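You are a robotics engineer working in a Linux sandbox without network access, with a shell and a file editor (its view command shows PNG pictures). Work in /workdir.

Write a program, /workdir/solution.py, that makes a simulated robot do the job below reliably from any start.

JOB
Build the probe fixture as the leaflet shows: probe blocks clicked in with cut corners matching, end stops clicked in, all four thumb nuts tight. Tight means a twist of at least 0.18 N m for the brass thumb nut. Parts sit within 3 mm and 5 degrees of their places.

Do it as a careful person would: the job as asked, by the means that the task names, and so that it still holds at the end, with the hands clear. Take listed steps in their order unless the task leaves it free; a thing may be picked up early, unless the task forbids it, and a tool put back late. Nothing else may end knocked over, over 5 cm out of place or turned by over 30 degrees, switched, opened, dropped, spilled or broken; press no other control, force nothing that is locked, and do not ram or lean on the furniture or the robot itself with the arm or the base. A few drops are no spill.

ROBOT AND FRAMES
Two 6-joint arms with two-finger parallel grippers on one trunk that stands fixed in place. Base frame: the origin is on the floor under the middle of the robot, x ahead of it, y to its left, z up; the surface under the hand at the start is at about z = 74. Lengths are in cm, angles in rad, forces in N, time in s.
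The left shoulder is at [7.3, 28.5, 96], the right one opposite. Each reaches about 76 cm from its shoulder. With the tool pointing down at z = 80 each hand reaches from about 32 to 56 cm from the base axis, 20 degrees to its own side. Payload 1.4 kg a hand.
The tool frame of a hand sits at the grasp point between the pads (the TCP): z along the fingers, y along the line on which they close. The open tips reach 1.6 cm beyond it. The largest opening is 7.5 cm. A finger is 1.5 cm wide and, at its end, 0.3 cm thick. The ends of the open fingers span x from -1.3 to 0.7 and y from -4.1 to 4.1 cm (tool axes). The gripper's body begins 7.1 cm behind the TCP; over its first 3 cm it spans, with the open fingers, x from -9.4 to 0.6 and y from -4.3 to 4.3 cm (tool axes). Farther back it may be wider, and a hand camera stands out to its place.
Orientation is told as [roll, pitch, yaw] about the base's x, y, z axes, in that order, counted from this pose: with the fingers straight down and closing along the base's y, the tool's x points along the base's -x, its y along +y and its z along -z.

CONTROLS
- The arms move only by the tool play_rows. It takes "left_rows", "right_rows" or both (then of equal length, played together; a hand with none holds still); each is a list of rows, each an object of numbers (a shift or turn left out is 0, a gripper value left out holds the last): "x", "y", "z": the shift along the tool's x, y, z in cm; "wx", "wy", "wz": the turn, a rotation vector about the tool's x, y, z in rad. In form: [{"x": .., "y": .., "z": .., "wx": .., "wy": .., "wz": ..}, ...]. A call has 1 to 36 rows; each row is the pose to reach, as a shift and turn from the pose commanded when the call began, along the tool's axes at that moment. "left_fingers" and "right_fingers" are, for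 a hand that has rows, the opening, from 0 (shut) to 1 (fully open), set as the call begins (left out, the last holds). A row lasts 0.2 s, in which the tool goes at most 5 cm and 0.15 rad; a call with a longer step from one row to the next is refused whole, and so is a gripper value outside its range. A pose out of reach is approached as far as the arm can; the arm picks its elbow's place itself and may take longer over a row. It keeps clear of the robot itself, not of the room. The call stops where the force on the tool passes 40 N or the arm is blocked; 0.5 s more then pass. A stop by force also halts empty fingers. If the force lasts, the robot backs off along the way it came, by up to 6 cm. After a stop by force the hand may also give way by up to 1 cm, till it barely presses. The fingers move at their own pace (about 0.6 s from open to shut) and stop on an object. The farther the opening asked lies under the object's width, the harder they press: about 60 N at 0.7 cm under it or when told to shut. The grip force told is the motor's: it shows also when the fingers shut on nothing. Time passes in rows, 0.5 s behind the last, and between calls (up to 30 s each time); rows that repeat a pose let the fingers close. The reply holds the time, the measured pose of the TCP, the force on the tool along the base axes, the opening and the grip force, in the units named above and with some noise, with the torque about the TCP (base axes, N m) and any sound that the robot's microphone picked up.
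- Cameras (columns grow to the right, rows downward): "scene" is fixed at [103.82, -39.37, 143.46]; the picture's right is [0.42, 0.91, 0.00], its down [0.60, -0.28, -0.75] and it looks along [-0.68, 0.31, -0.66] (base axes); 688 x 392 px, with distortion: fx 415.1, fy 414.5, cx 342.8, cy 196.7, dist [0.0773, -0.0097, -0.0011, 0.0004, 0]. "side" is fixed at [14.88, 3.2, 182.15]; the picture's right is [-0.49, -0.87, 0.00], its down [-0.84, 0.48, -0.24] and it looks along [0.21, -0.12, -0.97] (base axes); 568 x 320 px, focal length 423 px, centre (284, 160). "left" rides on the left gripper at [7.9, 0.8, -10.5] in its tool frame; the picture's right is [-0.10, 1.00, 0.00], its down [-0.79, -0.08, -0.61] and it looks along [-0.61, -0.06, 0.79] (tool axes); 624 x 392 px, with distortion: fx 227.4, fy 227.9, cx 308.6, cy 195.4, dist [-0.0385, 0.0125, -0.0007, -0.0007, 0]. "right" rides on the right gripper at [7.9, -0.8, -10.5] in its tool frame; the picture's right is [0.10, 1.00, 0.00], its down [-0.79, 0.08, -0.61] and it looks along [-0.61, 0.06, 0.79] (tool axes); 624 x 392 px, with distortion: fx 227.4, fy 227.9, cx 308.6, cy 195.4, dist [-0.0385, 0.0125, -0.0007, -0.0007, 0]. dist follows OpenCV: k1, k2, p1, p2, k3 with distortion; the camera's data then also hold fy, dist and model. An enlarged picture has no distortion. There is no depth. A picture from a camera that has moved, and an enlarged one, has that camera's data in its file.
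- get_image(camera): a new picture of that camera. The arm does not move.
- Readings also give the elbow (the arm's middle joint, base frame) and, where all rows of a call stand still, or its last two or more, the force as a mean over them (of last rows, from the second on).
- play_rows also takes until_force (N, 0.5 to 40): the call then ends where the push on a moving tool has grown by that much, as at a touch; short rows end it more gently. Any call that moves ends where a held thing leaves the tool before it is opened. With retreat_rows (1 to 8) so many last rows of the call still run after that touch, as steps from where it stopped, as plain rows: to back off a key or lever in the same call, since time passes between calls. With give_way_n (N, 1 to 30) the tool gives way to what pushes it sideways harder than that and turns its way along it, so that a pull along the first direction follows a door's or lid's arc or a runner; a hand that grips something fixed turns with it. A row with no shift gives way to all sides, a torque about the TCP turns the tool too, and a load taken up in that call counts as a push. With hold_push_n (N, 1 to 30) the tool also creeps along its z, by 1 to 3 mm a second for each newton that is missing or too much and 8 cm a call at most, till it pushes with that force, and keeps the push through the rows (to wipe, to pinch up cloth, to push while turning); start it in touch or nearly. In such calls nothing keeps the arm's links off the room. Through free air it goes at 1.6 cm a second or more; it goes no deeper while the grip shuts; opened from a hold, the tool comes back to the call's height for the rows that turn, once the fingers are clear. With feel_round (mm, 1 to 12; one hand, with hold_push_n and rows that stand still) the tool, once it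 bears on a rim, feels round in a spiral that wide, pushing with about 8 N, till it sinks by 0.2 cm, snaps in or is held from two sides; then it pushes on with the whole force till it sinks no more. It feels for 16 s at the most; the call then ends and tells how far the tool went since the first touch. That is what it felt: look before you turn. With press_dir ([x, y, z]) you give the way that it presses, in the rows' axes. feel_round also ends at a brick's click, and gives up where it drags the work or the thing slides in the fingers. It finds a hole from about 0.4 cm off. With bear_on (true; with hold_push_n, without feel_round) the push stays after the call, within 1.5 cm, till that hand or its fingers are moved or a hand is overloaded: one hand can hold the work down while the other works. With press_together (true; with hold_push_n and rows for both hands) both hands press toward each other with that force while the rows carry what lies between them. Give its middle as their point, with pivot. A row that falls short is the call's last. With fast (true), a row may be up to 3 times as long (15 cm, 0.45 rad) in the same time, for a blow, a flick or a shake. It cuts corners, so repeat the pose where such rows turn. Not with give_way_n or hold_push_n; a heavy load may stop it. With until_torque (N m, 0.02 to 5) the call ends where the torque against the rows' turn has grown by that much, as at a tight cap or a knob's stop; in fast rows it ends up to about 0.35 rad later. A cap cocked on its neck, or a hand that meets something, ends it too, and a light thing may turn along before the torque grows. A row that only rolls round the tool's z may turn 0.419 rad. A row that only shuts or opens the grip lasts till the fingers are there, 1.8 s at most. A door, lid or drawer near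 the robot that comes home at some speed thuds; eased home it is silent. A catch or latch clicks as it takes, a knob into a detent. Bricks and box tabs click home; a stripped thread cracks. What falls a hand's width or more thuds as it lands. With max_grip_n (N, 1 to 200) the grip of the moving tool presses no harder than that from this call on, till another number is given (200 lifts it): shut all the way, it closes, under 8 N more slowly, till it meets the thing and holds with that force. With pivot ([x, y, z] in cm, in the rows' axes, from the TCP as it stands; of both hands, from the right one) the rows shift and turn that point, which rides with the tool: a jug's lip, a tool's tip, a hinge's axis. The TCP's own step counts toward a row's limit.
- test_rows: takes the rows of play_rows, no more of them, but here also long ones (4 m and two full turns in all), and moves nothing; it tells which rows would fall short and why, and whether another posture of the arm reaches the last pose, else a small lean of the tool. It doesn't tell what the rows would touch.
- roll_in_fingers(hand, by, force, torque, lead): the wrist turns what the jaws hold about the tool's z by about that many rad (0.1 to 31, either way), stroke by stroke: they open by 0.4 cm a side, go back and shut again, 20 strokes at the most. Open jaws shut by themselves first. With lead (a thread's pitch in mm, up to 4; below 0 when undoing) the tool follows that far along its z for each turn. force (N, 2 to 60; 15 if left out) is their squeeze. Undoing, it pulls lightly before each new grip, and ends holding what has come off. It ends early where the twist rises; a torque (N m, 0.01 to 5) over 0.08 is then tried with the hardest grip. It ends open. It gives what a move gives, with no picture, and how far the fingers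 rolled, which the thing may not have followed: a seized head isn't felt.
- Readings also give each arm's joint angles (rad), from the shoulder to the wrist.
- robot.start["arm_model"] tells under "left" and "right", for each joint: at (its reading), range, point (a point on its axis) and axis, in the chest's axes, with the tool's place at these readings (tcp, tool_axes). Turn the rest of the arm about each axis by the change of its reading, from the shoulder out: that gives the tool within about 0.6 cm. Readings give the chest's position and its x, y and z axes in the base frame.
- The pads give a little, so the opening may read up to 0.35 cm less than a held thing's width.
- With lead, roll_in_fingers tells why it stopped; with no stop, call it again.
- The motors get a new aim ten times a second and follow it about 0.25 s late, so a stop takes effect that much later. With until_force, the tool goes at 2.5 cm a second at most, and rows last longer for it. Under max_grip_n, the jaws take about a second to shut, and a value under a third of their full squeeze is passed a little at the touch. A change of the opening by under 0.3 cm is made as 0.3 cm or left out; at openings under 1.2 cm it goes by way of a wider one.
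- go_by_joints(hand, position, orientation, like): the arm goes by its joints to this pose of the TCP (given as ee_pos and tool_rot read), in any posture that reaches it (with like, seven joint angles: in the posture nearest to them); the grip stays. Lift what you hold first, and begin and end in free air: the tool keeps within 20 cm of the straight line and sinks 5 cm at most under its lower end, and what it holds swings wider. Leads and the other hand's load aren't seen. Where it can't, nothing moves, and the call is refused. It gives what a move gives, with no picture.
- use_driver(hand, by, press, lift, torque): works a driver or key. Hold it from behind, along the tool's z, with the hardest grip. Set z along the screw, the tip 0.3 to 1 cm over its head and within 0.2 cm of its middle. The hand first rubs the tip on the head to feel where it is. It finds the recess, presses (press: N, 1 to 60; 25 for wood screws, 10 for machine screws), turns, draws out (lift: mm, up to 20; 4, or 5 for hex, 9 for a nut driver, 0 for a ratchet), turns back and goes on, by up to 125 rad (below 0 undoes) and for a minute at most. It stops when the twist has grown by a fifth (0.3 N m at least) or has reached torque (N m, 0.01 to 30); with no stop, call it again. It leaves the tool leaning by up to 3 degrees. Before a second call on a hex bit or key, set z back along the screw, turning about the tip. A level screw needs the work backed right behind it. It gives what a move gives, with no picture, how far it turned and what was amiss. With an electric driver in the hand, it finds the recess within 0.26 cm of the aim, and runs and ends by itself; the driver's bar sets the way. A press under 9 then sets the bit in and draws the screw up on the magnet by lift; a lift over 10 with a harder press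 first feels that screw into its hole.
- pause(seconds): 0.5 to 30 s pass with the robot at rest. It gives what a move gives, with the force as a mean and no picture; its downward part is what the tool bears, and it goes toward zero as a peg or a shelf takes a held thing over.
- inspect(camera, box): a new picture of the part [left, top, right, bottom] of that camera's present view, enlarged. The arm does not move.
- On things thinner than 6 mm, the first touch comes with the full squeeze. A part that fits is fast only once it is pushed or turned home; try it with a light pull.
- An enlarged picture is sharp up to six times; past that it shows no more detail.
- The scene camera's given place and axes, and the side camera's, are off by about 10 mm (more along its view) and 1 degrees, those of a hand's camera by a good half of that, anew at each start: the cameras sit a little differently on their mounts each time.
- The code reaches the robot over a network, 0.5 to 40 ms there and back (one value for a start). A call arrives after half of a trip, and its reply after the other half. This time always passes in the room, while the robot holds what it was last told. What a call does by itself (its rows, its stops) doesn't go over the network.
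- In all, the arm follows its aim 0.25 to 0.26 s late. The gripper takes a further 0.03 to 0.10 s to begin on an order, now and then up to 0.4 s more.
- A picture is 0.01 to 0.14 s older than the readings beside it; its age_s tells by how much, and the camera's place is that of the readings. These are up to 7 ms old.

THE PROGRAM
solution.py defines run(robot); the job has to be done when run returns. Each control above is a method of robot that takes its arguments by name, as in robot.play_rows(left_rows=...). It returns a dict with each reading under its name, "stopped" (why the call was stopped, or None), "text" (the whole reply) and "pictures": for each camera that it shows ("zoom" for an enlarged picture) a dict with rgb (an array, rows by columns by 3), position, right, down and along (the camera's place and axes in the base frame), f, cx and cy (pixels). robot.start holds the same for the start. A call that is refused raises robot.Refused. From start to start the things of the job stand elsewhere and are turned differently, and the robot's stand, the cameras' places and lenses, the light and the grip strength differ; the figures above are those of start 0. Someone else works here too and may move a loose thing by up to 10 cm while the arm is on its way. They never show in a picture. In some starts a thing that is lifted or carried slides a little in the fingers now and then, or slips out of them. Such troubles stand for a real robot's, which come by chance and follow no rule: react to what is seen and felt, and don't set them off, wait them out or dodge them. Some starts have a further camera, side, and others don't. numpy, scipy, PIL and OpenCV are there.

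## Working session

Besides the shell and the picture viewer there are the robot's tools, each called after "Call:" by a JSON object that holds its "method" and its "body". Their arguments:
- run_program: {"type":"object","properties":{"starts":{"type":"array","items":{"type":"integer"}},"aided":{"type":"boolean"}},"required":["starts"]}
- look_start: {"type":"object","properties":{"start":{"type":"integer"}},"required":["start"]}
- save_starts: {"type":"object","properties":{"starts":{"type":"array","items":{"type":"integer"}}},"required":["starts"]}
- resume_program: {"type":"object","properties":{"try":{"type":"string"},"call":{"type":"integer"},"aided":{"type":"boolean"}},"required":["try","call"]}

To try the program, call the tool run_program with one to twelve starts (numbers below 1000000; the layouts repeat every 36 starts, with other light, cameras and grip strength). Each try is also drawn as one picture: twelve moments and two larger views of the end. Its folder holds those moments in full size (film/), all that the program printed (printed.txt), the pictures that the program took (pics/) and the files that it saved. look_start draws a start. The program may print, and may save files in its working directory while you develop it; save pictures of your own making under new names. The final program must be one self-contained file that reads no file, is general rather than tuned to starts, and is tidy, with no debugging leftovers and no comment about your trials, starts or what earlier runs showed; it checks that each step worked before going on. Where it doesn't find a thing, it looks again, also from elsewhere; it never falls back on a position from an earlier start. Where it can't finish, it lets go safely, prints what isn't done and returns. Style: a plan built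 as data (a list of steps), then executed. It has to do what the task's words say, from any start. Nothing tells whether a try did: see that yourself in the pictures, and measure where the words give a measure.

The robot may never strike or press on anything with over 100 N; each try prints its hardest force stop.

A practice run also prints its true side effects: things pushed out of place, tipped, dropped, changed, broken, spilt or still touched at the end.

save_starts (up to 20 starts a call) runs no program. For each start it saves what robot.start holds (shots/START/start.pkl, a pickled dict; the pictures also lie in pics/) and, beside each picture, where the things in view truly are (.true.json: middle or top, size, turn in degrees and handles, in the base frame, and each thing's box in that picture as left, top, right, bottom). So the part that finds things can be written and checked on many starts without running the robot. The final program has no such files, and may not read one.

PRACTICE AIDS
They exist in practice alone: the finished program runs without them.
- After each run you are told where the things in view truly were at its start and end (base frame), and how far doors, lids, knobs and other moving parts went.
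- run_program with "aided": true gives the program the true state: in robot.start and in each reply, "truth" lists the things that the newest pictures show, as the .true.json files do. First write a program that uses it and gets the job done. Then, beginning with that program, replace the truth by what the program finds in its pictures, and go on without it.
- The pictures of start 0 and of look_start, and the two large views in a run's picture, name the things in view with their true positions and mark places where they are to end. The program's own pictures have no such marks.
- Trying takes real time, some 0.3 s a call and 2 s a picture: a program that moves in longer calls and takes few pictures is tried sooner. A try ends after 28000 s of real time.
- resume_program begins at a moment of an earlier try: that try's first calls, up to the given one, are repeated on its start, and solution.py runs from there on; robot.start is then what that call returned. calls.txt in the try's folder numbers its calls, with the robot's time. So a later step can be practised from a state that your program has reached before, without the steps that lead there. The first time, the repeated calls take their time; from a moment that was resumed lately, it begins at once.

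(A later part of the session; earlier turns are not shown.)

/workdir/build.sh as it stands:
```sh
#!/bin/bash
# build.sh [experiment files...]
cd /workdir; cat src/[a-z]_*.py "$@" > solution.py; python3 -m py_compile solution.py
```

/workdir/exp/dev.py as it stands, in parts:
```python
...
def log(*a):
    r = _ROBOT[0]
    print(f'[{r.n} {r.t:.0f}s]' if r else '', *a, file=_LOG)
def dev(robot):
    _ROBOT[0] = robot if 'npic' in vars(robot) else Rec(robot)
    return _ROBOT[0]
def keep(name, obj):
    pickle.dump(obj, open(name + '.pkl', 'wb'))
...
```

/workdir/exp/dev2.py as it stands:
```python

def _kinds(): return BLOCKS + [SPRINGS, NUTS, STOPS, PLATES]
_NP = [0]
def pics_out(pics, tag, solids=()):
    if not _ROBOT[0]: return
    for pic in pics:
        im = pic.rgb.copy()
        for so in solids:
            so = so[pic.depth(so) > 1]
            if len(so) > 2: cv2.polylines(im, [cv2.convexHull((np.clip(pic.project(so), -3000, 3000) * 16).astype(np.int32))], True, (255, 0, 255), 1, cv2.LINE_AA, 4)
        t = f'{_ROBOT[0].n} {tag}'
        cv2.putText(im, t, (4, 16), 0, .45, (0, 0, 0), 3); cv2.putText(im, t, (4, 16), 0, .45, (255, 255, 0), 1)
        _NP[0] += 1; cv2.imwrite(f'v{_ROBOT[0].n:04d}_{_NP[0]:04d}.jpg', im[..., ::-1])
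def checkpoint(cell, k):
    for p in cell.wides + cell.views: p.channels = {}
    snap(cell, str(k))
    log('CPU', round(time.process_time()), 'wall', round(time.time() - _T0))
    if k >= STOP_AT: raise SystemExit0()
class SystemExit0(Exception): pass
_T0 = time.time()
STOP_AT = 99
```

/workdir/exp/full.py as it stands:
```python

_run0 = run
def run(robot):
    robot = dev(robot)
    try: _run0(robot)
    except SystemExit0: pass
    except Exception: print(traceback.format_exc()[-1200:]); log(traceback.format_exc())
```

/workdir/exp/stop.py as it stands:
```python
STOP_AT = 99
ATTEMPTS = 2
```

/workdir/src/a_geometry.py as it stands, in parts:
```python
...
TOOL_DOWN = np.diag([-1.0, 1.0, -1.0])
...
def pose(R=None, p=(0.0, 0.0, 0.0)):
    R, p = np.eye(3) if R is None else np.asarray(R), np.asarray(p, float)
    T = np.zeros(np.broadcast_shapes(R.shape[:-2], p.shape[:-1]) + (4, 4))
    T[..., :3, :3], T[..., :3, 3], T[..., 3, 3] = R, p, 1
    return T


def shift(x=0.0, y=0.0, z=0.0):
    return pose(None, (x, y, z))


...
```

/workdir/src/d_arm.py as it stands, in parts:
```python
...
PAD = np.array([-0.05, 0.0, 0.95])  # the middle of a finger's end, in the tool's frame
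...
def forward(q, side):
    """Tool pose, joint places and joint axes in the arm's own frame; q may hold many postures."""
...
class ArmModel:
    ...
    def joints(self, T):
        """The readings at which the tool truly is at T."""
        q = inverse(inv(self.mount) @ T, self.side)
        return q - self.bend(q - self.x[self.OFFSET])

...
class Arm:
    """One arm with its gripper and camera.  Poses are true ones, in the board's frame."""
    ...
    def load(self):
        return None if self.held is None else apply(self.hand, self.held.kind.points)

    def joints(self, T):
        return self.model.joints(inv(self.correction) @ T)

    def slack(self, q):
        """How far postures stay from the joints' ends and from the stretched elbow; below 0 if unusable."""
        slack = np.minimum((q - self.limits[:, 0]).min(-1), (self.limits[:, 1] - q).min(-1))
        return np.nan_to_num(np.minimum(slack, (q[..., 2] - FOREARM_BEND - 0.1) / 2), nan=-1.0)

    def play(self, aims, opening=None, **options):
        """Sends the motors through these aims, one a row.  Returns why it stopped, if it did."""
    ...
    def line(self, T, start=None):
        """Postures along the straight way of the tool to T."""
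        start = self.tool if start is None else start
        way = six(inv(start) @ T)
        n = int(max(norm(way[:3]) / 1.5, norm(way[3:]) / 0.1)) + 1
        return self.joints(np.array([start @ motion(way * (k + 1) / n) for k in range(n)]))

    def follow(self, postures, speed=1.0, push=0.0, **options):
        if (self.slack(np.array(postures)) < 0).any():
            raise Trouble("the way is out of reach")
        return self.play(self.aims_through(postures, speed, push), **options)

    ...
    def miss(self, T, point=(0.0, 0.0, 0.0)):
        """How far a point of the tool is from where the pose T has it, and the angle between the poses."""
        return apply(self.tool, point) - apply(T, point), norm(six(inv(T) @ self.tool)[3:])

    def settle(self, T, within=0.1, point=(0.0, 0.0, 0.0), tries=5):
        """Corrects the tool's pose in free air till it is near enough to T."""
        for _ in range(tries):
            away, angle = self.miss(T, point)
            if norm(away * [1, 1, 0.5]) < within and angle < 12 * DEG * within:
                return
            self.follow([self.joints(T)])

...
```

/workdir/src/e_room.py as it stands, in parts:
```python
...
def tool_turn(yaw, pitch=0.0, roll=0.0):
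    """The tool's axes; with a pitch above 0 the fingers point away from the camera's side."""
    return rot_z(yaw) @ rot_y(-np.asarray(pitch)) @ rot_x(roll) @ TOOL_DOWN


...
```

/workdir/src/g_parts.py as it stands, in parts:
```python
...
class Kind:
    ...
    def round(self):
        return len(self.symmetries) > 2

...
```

```bash
cd /workdir && cut -d']' -f2- runs/027_start18/log.txt | tr -s ' '
```

```text
 same 0 lead [ 0.08 -0.37 0.69 -0.54 0.15 -0.06] [0.28 0.14 0.34] [-1.3 -0.14 -0.56]
 same 1 lead [ 0.08 -0.37 0.69 -0.54 0.15 -0.06] [0.28 0.14 0.34] [-0.16 -0.13 -0.11]
 same 2 lead [ 0.09 -0.37 0.69 -0.54 0.15 -0.05] [0.28 0.24 0.34] [ 0.34 -0.03 0.07]
 same 3 lead [ 0.09 -0.41 0.76 -0.57 0.15 -0.04] [0.38 0.24 0.34] [ 0.32 0.13 -0.16]
 same 4 lead [ 0.09 -0.41 0.76 -0.57 0.15 -0.04] [0.38 0.24 0.34] [ 0.28 0.1 -0.37]
 same 5 lead [ 0.09 -0.41 0.76 -0.57 0.15 -0.04] [0.38 0.24 0.34] [ 0.05 -0.26 -0.27]
 same 6 lead [ 0.09 -0.41 0.76 -0.57 0.15 -0.04] [0.38 0.24 0.34] [ 0.36 0.31 -0.21]
 same 7 lead [ 0.09 -0.41 0.76 -0.57 0.15 -0.04] [0.38 0.24 0.34] [0.06 0.14 0.3 ]
 same 8 lead [ 0.09 -0.41 0.76 -0.57 0.15 -0.04] [0.38 0.24 0.34] [0.32 0.2 0.09]
 same 9 lead [ 0.09 -0.41 0.76 -0.57 0.15 -0.04] [0.38 0.24 0.34] [0.1 0. 0.05]
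 micro 0 lead [ 0.09 -0.41 0.76 -0.57 0.15 -0.04] [0.38 0.24 0.34] [0.39 0.45 0.03]
 micro 1 lead [ 0.09 -0.4 0.75 -0.56 0.15 -0.04] [0.36 0.24 0.34] [ 0.49 0.16 -0.37]
 micro 2 lead [ 0.09 -0.41 0.76 -0.57 0.15 -0.04] [0.38 0.24 0.34] [ 0.18 0.13 -0.07]
 micro 3 lead [ 0.09 -0.4 0.77 -0.59 0.15 -0.04] [0.36 0.24 0.44] [ 0.27 -0.02 0.07]
 micro 4 lead [ 0.09 -0.41 0.78 -0.59 0.15 -0.04] [0.38 0.24 0.44] [ 0. -0.09 -0.13]
 micro 5 lead [ 0.09 -0.4 0.77 -0.59 0.15 -0.04] [0.36 0.24 0.44] [ 0.37 0.13 -0.37]
 micro 6 lead [ 0.09 -0.41 0.78 -0.59 0.15 -0.04] [0.38 0.24 0.44] [ 0.19 0.21 -0.04]
 micro 7 lead [ 0.09 -0.4 0.77 -0.59 0.15 -0.04] [0.36 0.24 0.44] [ 0.03 -0.15 -0.01]
 micro 8 lead [ 0.09 -0.41 0.78 -0.59 0.15 -0.04] [0.38 0.24 0.44] [ 0.08 -0.3 -0.11]
 micro 9 lead [ 0.09 -0.4 0.77 -0.59 0.15 -0.04] [0.36 0.24 0.44] [-0.03 0.07 -0.19]
 j6 0 lead [ 0.09 -0.41 0.78 -0.59 0.15 -0.04] [0.38 0.24 0.44] [-0.2 -0.08 -0.22]
 j6 1 lead [ 0.17 -0.3 0.42 -0.3 0.17 0.38] [ 0.04 1. -0.31] [ 7.4 -0.1 -0.8]
 j6 2 lead [ 0.19 -0.29 0.55 -0.42 -0.02 -0.12] [0.48 1.44 0.14] [ 6.4 -0.7 0.5]
 j6 3 lead [-0. 0.12 -0.59 0.33 -0.07 0.21] [-1.06 0.3 -1.61] [8.8 0.3 1.1]
 j6 4 lead [ 0.07 0.12 -0.44 -0.13 0. -0.14] [-1.92 0.54 -0.56] [-3.7 -0.5 -0.7]
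 j6 5 lead [-0.01 0.08 0.2 -0.21 -0.08 0.17] [-0.06 0.2 1.39] [6.3 0.4 0.8]
 j6 6 lead [ 0.01 0.06 -0.02 -0.17 0.06 -0.14] [-0.62 -0.16 0.54] [-2.7 -0.2 -0.1]
 j6 7 lead [ 0.15 0.01 0.09 -0.2 -0.05 0.24] [-0.36 1.4 0.49] [6.7 0. 0.7]
 j6 8 lead [ 0.02 0.25 -0.45 0.19 -0.07 -0.31] [-0.52 0.24 -0.06] [ 6.1 -0.3 1.1]
 j6 9 lead [ 0.12 0.01 -0.2 -0.04 0.01 0.4 ] [-1.06 1.1 -0.61] [-8.3 -0.3 -1.8]
 j6 long 0 lead [ 0.02 0.14 -0.38 0.3 -0.01 -0.27] [ 0.08 0.04 -0.56] [ 0.57 -0.08 0.06]
 j6 long 1 lead [ 0.08 -0.08 0.29 -0.19 -0.04 0.26] [0.24 0.8 0.59] [-0.83 -0.2 -0.15]
 j6 long 2 lead [ 0.15 -0.22 0.57 -0.3 -0.02 -0.13] [1.08 1.14 0.64] [ 2.24 -0.38 0.56]
 j6 long 3 lead [ 0.07 -0.22 0.32 -0.26 -0.01 0.46] [-0.26 0.8 -0.31] [0.38 0.2 0.21]
 j6 long 4 lead [ 0.17 -0.16 -0.09 0.03 0.09 0.15] [-0.32 1.14 -1.46] [-2.5 -0.21 -0.46]
 j6 long 5 lead [ 0.08 -0.03 0.12 -0.07 -0.11 0.49] [-0.06 1.1 0.09] [-0.69 0.19 -0.31]
 down 0 lead [ 0.15 -0.39 0.62 -0.86 0.02 0.08] [-1.32 1.14 0.04] [ 0.2 -0.2 -0.3]
 down 1 lead [-0. -0.29 1.04 -0.88 0. -0.03] [ 0.28 -0.06 2.34] [-2.1 0.3 -0.2]
 down 2 lead [ 0.02 -0.59 0.52 -0.4 -0.01 0.05] [-0.32 0.24 -2.16] [4.8 0.8 0.2]
 down 3 lead [ 0.02 -0.62 0.94 -0.8 -0.01 0.05] [-0.22 0.24 -0.56] [ 2.2 -0.2 0.3]
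 down 4 lead [ 0.03 -0.61 1.01 -0.7 0.03 0.03] [ 0.48 0.14 -0.26] [1.5 0.2 0.7]
 down 5 lead [ 0.21 -0.51 1.01 -0.81 0.03 0.09] [0.38 1.54 0.54] [1.2 0. 0.5]
 down 6 lead [ 0.07 -0.45 0.87 -0.69 0.06 0.12] [0.18 0.44 0.44] [ 1.3 -0.5 -0.1]
 down 7 lead [ 0.07 -0.75 1.41 -0.92 0.06 0.12] [0.98 0.44 0.34] [ 2.3 -0.2 1.2]
 down slow 0 lead [ 0.1 -0.49 0.78 -0.64 -0. 0.11] [-0.02 0.84 -0.36] [ 0.22 -0.02 0.09]
 down slow 1 lead [ 0.02 -0.54 0.8 -0.73 -0.01 0.05] [-0.42 0.24 -0.56] [ 0.6 -0.06 -0.36]
 down slow 2 lead [ 0.08 -0.43 0.33 -0.37 -0.02 0.11] [-0.72 0.74 -1.76] [ 3.89 -0.18 0.57]
 down slow 3 lead [ 0.01 -0.55 0.66 -0.46 -0. 0.13] [-0.02 0.14 -1.36] [ 1.39 -0.16 -0.02]
 down slow 4 lead [ 0.03 -0.33 0.78 -0.82 -0.01 0.15] [-0.62 0.34 1.04] [-1.82 -0.05 -0.17]
 down slow 5 lead [ 0.04 -0.48 0.83 -0.67 0.02 0.16] [-0.02 0.34 0.04] [-0.41 -0.2 0.16]
 down slow 6 lead [ 0.07 -0.51 0.9 -0.71 0.02 0.18] [0.08 0.54 0.04] [2.06 0.39 0.38]
 down slow 7 lead [ 0.05 -0.49 1.29 -0.95 -0.01 0.14] [0.68 0.44 1.74] [-3.15 0.08 -0.29]
 down fast 0 lead [ 0.04 -0.39 1.52 -1.03 0.02 0.14] [1.38 0.24 3.44] [3.3 1.1 0.4]
 down fast 1 lead [ 0.16 -0.35 0.41 -0.43 -0.01 0.16] [-0.42 1.34 -0.76] [ 6. -0.7 0.9]
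 down fast 2 lead [ 0.06 -0.23 0.03 -0.07 0.06 0.1 ] [-0.42 0.34 -1.46] [4.4 0.3 0.9]
 down fast 3 lead [ 0.06 -0.34 0.81 -0.49 0.01 0.07] [0.88 0.44 0.84] [ 3.6 -0.4 0.6]
 down fast 4 lead [ 0.04 -0.33 0.93 -0.4 -0.05 0.13] [1.68 0.44 1.24] [1.3 0.8 0.4]
 down fast 5 lead [ 0.07 -0.35 1.01 -0.52 0.05 0.17] [1.48 0.44 1.54] [ 1.9 0.2 -0.1]
 down fast 6 lead [ 0.05 -0.42 0.96 -0.45 0.02 0.15] [1.48 0.34 0.74] [0.9 0.6 1.4]
 down fast 7 lead [-0.06 -0.35 0.05 -0.18 -0.01 0.08] [-1.12 -0.36 -2.26] [ 3.9 0.4 -0.5]
```

```bash
cd /workdir && cat > exp/p2.py <<'E'

def run(robot):
    robot = dev(robot)
    a=Arm(robot,'right',np.eye(4));l=Arm(robot,'left',np.eye(4))
    l.follow([l.joints(pose(TOOL_DOWN,[28,45,100]))])
    rng=np.random.default_rng(int(robot.start['left_ee_pos'][0]*100));out=[]
    def rnd():
        while True:
            T=pose(tool_turn(rng.uniform(-.3,1.5),rng.uniform(0,.7)),[rng.uniform(38,56),rng.uniform(-25,10),rng.uniform(87,89)])
            if .35>a.slack(a.joints(T))>.1 and a.slack(a.joints(shift(z=4.5)@T))>.05:return T
    def plain(T,z0,z1,n,hold=0):
        a.play(forward(a.joints(np.array([shift(z=z)@T for z in list(np.linspace(z0,z1,n+1)[1:])+[z1]*hold])),1)[0])
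    for i in range(7):
        T=rnd();a.follow([a.joints(shift(z=4.5)@T)])
        for mode in (0,1,2,1,2,0):
            a.follow([a.joints(shift(*rng.normal(0,.5,2),4)@T)]);e=[]
            err=lambda z:e.append(a.miss(shift(z=z)@T,PAD)[0]*10)
            if mode==0:
                a.follow(a.line(shift(z=.6)@T),.5);err(.6);a.settle(shift(z=.6)@T,.06,PAD,4);err(.6);a.follow(a.line(T),.25);err(0)
            else:
                a.follow(a.line(shift(z=2)@T),.5);n=5 if mode==1 else 12
                plain(T,2,1.2,n);err(1.2);plain(T,1.2,.6,n);err(.6);plain(T,.6,0,n);err(0)
            out.append((i,mode,a.q,np.array(e)));log(i,mode,round(a.q[2],2),np.array(e).ravel())
    keep('out',out)
E
./build.sh exp/dev.py exp/dev2.py exp/p2.py
```

```text
(no output)
```

Call:
{"method": "run_program", "body": {"starts": [18,0]}}

```text
start 18: the program crashed; ended at 106 s after 69 calls; force stops 0; side effects: none; picture: runs/028_start18/film.png
truly, at the start (base frame, cm): white floating plate middle [32.5, 40.2, 75.3], turned -85.0 degrees; steel spring middle [33.8, 22.1, 75.3], turned -131.0 degrees; steel spring middle [34.7, -34.3, 75.3], turned -13.0 degrees; steel spring middle [29.8, 2.8, 75.3], turned -150.0 degrees; steel spring middle [50.3, -30.1, 75.3], turned 154.0 degrees; red probe block middle [49.0, -17.0, 76.3], turned -91.0 degrees; yellow probe block middle [31.7, 8.0, 75.5], turned 20.0 degrees; blue probe block middle [49.1, -11.5, 76.3], turned -91.0 degrees; green probe block middle [39.3, -32.8, 75.5], turned 166.0 degrees; brass thumb nut middle [29.8, 16.4, 75.0], turned 85.0 degrees; orange end stop middle [43.4, -5.9, 75.8], turned -91.0 degrees; brass thumb nut middle [32.9, -11.3, 75.7], turned -91.0 degrees; orange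 end stop middle [43.3, -11.4, 75.8], turned -91.0 degrees; brass thumb nut middle [32.8, -16.8, 75.7], turned -91.0 degrees; orange end stop middle [43.2, -16.9, 75.8], turned -91.0 degrees; brass thumb nut middle [26.1, -29.1, 75.0], turned 85.0 degrees
truly, at the end (base frame, cm): white floating plate middle [32.5, 40.2, 75.3], turned -85.0 degrees; steel spring middle [33.8, 22.1, 75.3], turned -131.0 degrees; steel spring middle [34.7, -34.3, 75.3], turned -13.0 degrees; steel spring middle [29.8, 2.8, 75.3], turned -150.0 degrees; steel spring middle [50.3, -30.1, 75.3], turned 154.0 degrees; red probe block middle [49.0, -17.0, 76.3], turned -91.0 degrees; yellow probe block middle [31.7, 8.0, 75.5], turned 20.0 degrees; blue probe block middle [49.1, -11.5, 76.3], turned -91.0 degrees; green probe block middle [39.3, -32.8, 75.5], turned 166.0 degrees; brass thumb nut middle [29.8, 16.4, 75.0], turned 85.0 degrees; orange end stop middle [43.4, -5.9, 75.8], turned -91.0 degrees; brass thumb nut middle [32.9, -11.3, 75.7], turned -91.0 degrees; orange end stop middle [43.3, -11.4, 75.8], turned -91.0 degrees; brass thumb nut middle [32.8, -16.8, 75.7], turned -91.0 degrees; orange end stop middle [43.2, -16.9, 75.8], turned -91.0 degrees; brass thumb nut middle [26.1, -29.1, 75.0], turned 85.0 degrees
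Traceback (most recent call last):
  File "solution.py", line 2348, in run
    a.follow([a.joints(shift(*rng.normal(0,.5,2),4)@T)]);e=[]
    ~~~~~~~~^^^^^^^^^^^^^^^^^^^^^^^^^^^^^^^^^^^^^^^^^^^^
  File "solution.py", line 812, in follow
    raise Trouble("the way is out of reach")
<run_path>.Trouble: the way is out of reach

start 0: the program ran to its end; ended at 351 s after 230 calls; force stops 0; side effects: none; picture: runs/028_start0/film.png
truly, at the start (base frame, cm): white floating plate middle [39.6, 25.0, 75.3], turned -63.0 degrees; steel spring middle [62.4, -28.6, 75.3], turned -47.0 degrees; steel spring middle [34.8, -46.9, 75.3], turned -90.0 degrees; steel spring middle [27.0, -29.8, 75.3], turned -58.0 degrees; steel spring middle [29.6, -7.1, 75.3], turned 8.0 degrees; red probe block middle [51.4, -29.9, 76.3], turned -88.0 degrees; yellow probe block middle [26.4, -14.2, 75.5], turned -8.0 degrees; blue probe block middle [51.2, -24.4, 76.3], turned -88.0 degrees; green probe block middle [63.9, -33.4, 75.5], turned -159.0 degrees; brass thumb nut middle [36.3, -17.7, 75.7], turned -98.0 degrees; orange end stop middle [45.3, -19.1, 75.8], turned -88.0 degrees; brass thumb nut middle [35.0, -24.8, 75.7], turned -88.0 degrees; orange end stop middle [45.4, -24.6, 75.8], turned -88.0 degrees; brass thumb nut middle [38.3, -29.9, 75.7], turned -40.0 degrees; orange end stop middle [45.6, -30.1, 75.8], turned -88.0 degrees; brass thumb nut middle [41.3, -50.2, 75.0], turned -41.0 degrees
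truly, at the end (base frame, cm): white floating plate middle [39.6, 25.0, 75.3], turned -63.0 degrees; steel spring middle [62.4, -28.6, 75.3], turned -47.0 degrees; steel spring middle [34.8, -46.9, 75.3], turned -90.0 degrees; steel spring middle [27.0, -29.8, 75.3], turned -58.0 degrees; steel spring middle [29.6, -7.1, 75.3], turned 8.0 degrees; red probe block middle [51.4, -29.9, 76.3], turned -88.0 degrees; yellow probe block middle [26.4, -14.2, 75.5], turned -8.0 degrees; blue probe block middle [51.2, -24.4, 76.3], turned -88.0 degrees; green probe block middle [63.9, -33.4, 75.5], turned -159.0 degrees; brass thumb nut middle [36.3, -17.7, 75.7], turned -98.0 degrees; orange end stop middle [45.3, -19.1, 75.8], turned -88.0 degrees; brass thumb nut middle [35.0, -24.8, 75.7], turned -88.0 degrees; orange end stop middle [45.4, -24.6, 75.8], turned -88.0 degrees; brass thumb nut middle [38.3, -29.9, 75.7], turned -40.0 degrees; orange end stop middle [45.6, -30.1, 75.8], turned -88.0 degrees; brass thumb nut middle [41.3, -50.2, 75.0], turned -41.0 degrees
```

```bash
cd /workdir && cat > tmp/t.py <<'E'
import pickle,numpy as np,glob
np.set_printoptions(precision=2,suppress=True,linewidth=200)
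for d in sorted(glob.glob('runs/028*')):
    o=pickle.load(open(d+'/out.pkl','rb'))
    for m in (0,1,2):
        E=np.array([x[3] for x in o if x[1]==m])
        print(d,m,'rms',np.sqrt((E**2).mean(0)).ravel(),'mean',E.mean(0)[-1])
        if m:
            for g in (.5,.75,1):print('   gain',g,np.sqrt(((E[:,2]-g*E[:,1])**2).mean(0)),np.sqrt(((E[:,2]-g*E[:,:2].mean(1))**2).mean(0)))
E
python3 tmp/t.py
```

```text
runs/028_start0 0 rms [1.13 1.54 1.87 0.91 0.71 1.8  1.47 0.72 2.24] mean [-0.26  0.14 -0.68]
runs/028_start0 1 rms [0.75 0.95 1.93 0.69 0.99 2.18 0.65 0.97 1.89] mean [-0.29  0.8   0.59]
   gain 0.5 [0.45 0.63 1.13] [0.53 0.63 1.32]
   gain 0.75 [0.43 0.55 1.01] [0.51 0.54 1.19]
   gain 1 [0.48 0.58 1.17] [0.52 0.54 1.21]
runs/028_start0 2 rms [0.6  0.8  1.71 0.87 1.05 1.76 0.79 0.93 1.73] mean [-0.06  0.72  0.07]
   gain 0.5 [0.72 0.63 1.58] [0.8  0.67 1.78]
   gain 0.75 [0.78 0.61 1.69] [0.85 0.61 1.9 ]
   gain 1 [0.89 0.7  1.89] [0.92 0.63 2.07]
Traceback (most recent call last):
  File "/workdir/tmp/t.py", line 4, in <module>
    o=pickle.load(open(d+'/out.pkl','rb'))
                  ~~~~^^^^^^^^^^^^^^^^^^^
FileNotFoundError: [Errno 2] No such file or directory: 'runs/028_start18/out.pkl'
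```

```bash
cd /workdir && wc -l src/*.py exp/dev*.py exp/full.py exp/stop.py && cat src/a_geometry.py src/b_shapes.py
```

```text
   175 src/a_geometry.py
    66 src/b_shapes.py
   274 src/c_vision.py
   337 src/d_arm.py
   102 src/e_room.py
   166 src/f_board.py
   292 src/g_parts.py
   306 src/h_cell.py
   141 src/i_grasps.py
   321 src/j_skills.py
    81 src/k_plan.py
    50 exp/dev.py
    21 exp/dev2.py
     7 exp/full.py
     2 exp/stop.py
  2341 total
"""Builds the probe fixture: probe blocks, springs, floating plate, thumb nuts, end stops.

All work is done in the frame of the fixture's base board: origin on the table under the board's
middle, x away from the robot, y to its left, z up; lengths in cm.  Each arm calibrates itself
against the board with its hand camera, finds the parts by fitting their shapes to pictures, and
plans grasps (with regrasps on the table where needed) against a height map of the workplace.
"""
import copy
import functools
import itertools
import math
from dataclasses import dataclass, field, replace

import cv2
import numpy as np
from scipy.spatial import ConvexHull
from scipy.spatial.transform import Rotation

cv2.setNumThreads(1)

# ---------------------------------------------------------------- geometry

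UP = np.array([0.0, 0.0, 1.0])
TOOL_DOWN = np.diag([-1.0, 1.0, -1.0])
DEG = math.pi / 180


class Trouble(Exception):
    """A step did not work out; it may be tried again."""


def norm(v):
    return np.linalg.norm(v, axis=-1)


def unit(v):
    v = np.asarray(v, float)
    return v / (norm(v)[..., None] + 1e-12)


def rot(v):
    return cv2.Rodrigues(np.asarray(v, float).reshape(3, 1))[0]


def rotvec(R):
    return Rotation.from_matrix(R).as_rotvec()


def axis_rot(axis, angle):
    """Rotation about a coordinate axis (0, 1, 2); the angle may be an array."""
    angle = np.asarray(angle, float)
    i, j = (axis + 1) % 3, (axis + 2) % 3
    R = np.zeros(angle.shape + (3, 3))
    R[..., axis, axis] = 1
    R[..., i, i] = R[..., j, j] = np.cos(angle)
    R[..., j, i] = np.sin(angle)
    R[..., i, j] = -R[..., j, i]
    return R


def rot_x(angle):
    return axis_rot(0, angle)


def rot_y(angle):
    return axis_rot(1, angle)


def rot_z(angle):
    return axis_rot(2, angle)


def pose(R=None, p=(0.0, 0.0, 0.0)):
    R, p = np.eye(3) if R is None else np.asarray(R), np.asarray(p, float)
    T = np.zeros(np.broadcast_shapes(R.shape[:-2], p.shape[:-1]) + (4, 4))
    T[..., :3, :3], T[..., :3, 3], T[..., 3, 3] = R, p, 1
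    return T


def shift(x=0.0, y=0.0, z=0.0):
    return pose(None, (x, y, z))


def inv(T):
    Rt = np.swapaxes(T[..., :3, :3], -1, -2)
    return pose(Rt, -(Rt @ T[..., :3, 3:])[..., 0])


def apply(T, points):
    points = np.asarray(points, float)
    if T.ndim > 2:
        return points @ np.swapaxes(T[..., :3, :3], -1, -2) + T[..., None, :3, 3]
    return points @ T[:3, :3].T + T[:3, 3]


def motion(x):
    """The pose for a shift and a rotation vector."""
    return pose(rot(x[3:]), x[:3])


def six(T):
    """The shift and rotation vector of a pose."""
    return np.r_[T[:3, 3], rotvec(T[:3, :3])]


def about(point, R):
    """The motion that turns by R about a point."""
    return pose(R, point - (R @ np.asarray(point, float)))


def turn_between(a, b):
    """The smallest rotation that takes direction a to direction b."""
    a, b = unit(a), unit(b)
    return rot(unit(np.cross(a, b)) * math.acos(np.clip(a @ b, -1, 1)))


def tilt_of(T):
    return math.acos(np.clip(T[2, 2], -1, 1))


def yaw_of(T):
    return math.atan2(T[1, 0], T[0, 0])


def box(size_x, size_y, z0, z1, at=(0.0, 0.0)):
    corners = ((-1, -1), (1, -1), (1, 1), (-1, 1))
    return np.array([[at[0] + a * size_x / 2, at[1] + b * size_y / 2, z] for z in (z0, z1) for a, b in corners])


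def keyed(size_x, size_y, cut, z0, z1, at=(0.0, 0.0)):
    """A box whose two upright edges on the +x side are cut off."""
    x, y = size_x / 2, size_y / 2
    return np.array([[at[0] + a, at[1] + side * b, z] for z in (z0, z1) for side in (-1, 1)
                     for a, b in ((-x, y), (x - cut, y), (x, y - cut))])


def ring(radius, z, at=(0.0, 0.0), n=32):
    t = np.arange(n) * 2 * math.pi / n
    return np.c_[at[0] + radius * np.cos(t), at[1] + radius * np.sin(t), np.full(n, z)]


def cylinder(radius, z0, z1, at=(0.0, 0.0), n=32):
    return np.r_[ring(radius, z0, at, n), ring(radius, z1, at, n)]


class Hull:
    """The planes, sharp edges and evenly spread surface points of a convex solid."""
    known = {}

    @classmethod
    def of(cls, solid):
        key = solid.tobytes()
        return cls.known.get(key) or cls.known.setdefault(key, cls(solid))

    def __init__(self, solid):
        hull = ConvexHull(solid)
        self.planes = np.unique(hull.equations.round(6), axis=0)
        i, k = np.nonzero(((hull.equations[:, None, :3] * hull.equations[hull.neighbors, :3]).sum(-1) < 0.5)
                          & (hull.neighbors > np.arange(len(hull.neighbors))[:, None]))
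        self.edges = solid[np.stack([hull.simplices[i, (k + 1) % 3], hull.simplices[i, (k + 2) % 3]], 1)]
        self.sides = np.stack([hull.equations[i], hull.equations[hull.neighbors[i, k]]], 1)
        a, b, c = np.swapaxes(solid[hull.simplices], 0, 1)
        areas = np.cumsum(norm(np.cross(b - a, c - a))) / 2
        n = np.arange(1500)
        facet = np.searchsorted(areas, (n + 0.5) / len(n) * areas[-1])
        u, v = np.sqrt(n * 0.7548777 % 1)[:, None], (n * 0.5698403 % 1)[:, None]
        self.points = (1 - u) * a[facet] + u * (1 - v) * b[facet] + u * v * c[facet]
        self.normals = hull.equations[facet, :3] * areas[-1] / len(n)

    def hides(self, eye, points, grow=-0.015):
        """Whether the solid lies between the eye and each of the points."""
        a = points @ self.planes[:, :3].T + self.planes[:, 3] - grow
        b = self.planes[:, :3] @ eye + self.planes[:, 3] - grow
        t = a / np.where(a == b, 1e-9, a - b)
        return np.where(a > 0, np.where(b > 0, 2, t), 0).max(-1) < np.where((a <= 0) & (b > 0), t, 1).min(-1)


# ---------------------------------------------------------------- shapes of the kit and the gripper

TABLE_HEIGHT = 74.0
BOARD_TOP, SOCKET_TOP, POST_TOP = 1.8, 2.65, 5.9
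BOARD = box(16.0, 23.0, BOARD_TOP - 0.6, BOARD_TOP)
DOTS = [(-3.3, -4.9), (-3.3, 4.9), (3.3, -4.9), (3.3, 4.9)]
SOCKETS = [(-3.3, -1.95), (-3.3, 1.95), (3.3, -1.95), (3.3, 1.95)]
POSTS = [(5.8, 9.2), (5.8, -9.2), (-5.8, 9.2), (-5.8, -9.2)]
BASE = ([box(16.0, 23.0, 0, BOARD_TOP)] + [keyed(2.55, 3.35, 0.62, BOARD_TOP, SOCKET_TOP, at) for at in SOCKETS]
        + [cylinder(0.4, BOARD_TOP, POST_TOP, at) for at in POSTS])

TRAY_TOP = 0.7
TRAY_COLUMNS = (-8.25, -2.75, 2.75, 8.25)
TRAY = ([box(22.6, 22.6, 0, TRAY_TOP)] + [box(2.9, 3.7, TRAY_TOP, 1.4, (8.25, y)) for y in TRAY_COLUMNS]
        + [box(2.4, 1.6, TRAY_TOP, 1.4, (2.5, y)) for y in TRAY_COLUMNS]
        + [cylinder(0.33, TRAY_TOP, 1.5, (x, y)) for x in (-8.25, -3.0) for y in TRAY_COLUMNS])

LEAFLET_LEAN = 30 * DEG
LEAFLET = box(1.0, 42.6, 0, 30.3, (0.2, 0))

PLATE_TOP = 0.6
POCKETS = [(3.3, 5.25), (3.3, -5.25), (-3.3, 5.25), (-3.3, -5.25)]
PLATE = ([box(14.6, 21.4, 0, PLATE_TOP), box(1.35, 6.9, PLATE_TOP, 2.6)]
         + [box(2.06, 1.38, PLATE_TOP, 1.3, at) for at in POCKETS])

BLOCK = [keyed(2.04, 2.86, 0.48, 0, 0.75), box(2.6, 3.4, 0.75, 1.9), box(1.8, 3.1, 1.9, 3.0)]
SPRING = [cylinder(0.7, 0, 2.6)]
NUT = [cylinder(0.8, 0, 0.95), cylinder(1.28, 0.95, 2.0)]
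STOP = [box(1.6, 0.9, 0, 0.7), box(2.1, 1.3, 0.7, 2.0)]

# A finger's sections from its end back: z, rear x, front x, thickness.
FINGER = np.array([[1.6, -0.8, 0.7, 0.28], [-1.0, -3.5, 0.65, 0.79], [-4.2, -7.5, 0.65, 2.15],
                   [-4.7, -9.55, 0.65, 2.25], [-7.1, -9.55, 0.65, 2.25]])
# The rim of a finger's end as its own camera sees it, from the outer face round to the rear edge.
FINGER_RIM = np.array([[0.62, 1.1, -1.7], [0.62, 0.79, -1.0], [0.68, 0.28, 1.6], [0.7, 0.0, 1.6],
                       [-0.58, 0.0, 1.6], [-1.6, 0.0, 0.5]])


def finger_solid(width, side, sections):
    return np.array([[x, side * (width / 2 + t), z] for z, rear, front, thick in sections
                     for x in (rear, front) for t in (0, thick)])


def gripper_solids(width):
    """Convex pieces of the gripper in the tool's frame."""
    fingers = [finger_solid(width, side, FINGER[i:i + 2]) for side in (-1, 1) for i in range(len(FINGER) - 1)]
    return fingers + [box(10.4, max(8.8, width + 4.6), -9.0, -5.9, (-4.4, 0))]


@functools.lru_cache(maxsize=64)
def gripper_points(width):
    """Balls (places and radii, in the tool's frame) that stand for the gripper, its camera and the wrist."""
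    balls = []
    for z in (1.6, 1.3, 1.0, 0.65, 0.3, -0.1, -0.6, -1.2, -1.9, -2.7, -3.7, -4.8, -6.0):
        rear, front, thick = (np.interp(-z, -FINGER[:, 0], column) for column in FINGER[:, 1:].T)
        radius = 0.0 if z > 0.5 else thick / 2
        xs = np.linspace(rear + radius, front - radius, int((front - rear) / max(0.35, 0.8 * thick)) + 2)
        balls += [(x, side * (width / 2 + t), z, radius) for x in xs for side in (-1, 1)
                  for t in {radius, thick - radius}]
    balls += [(x, y, -7.4, 1.5) for x in np.linspace(-8.4, -0.5, 5) for y in np.linspace(-3.4, 3.4, 5)]
    balls += [(-4.4, 0, z, radius) for z, radius in ((-11, 3.4), (-14, 3.6), (-17, 4.2), (-20.5, 4.4), (-24, 4.4))]
    balls += [(8.7, y, -11.4, 1.9) for y in (-0.8, 0.8)] + [(x, 0, -12.8, 1.9) for x in (0.5, 3.0, 5.5)]
    balls = np.array(balls)
    return balls[:, :3], balls[:, 3] + 0.05 * np.maximum(0.5 - balls[:, 2], 0)
```

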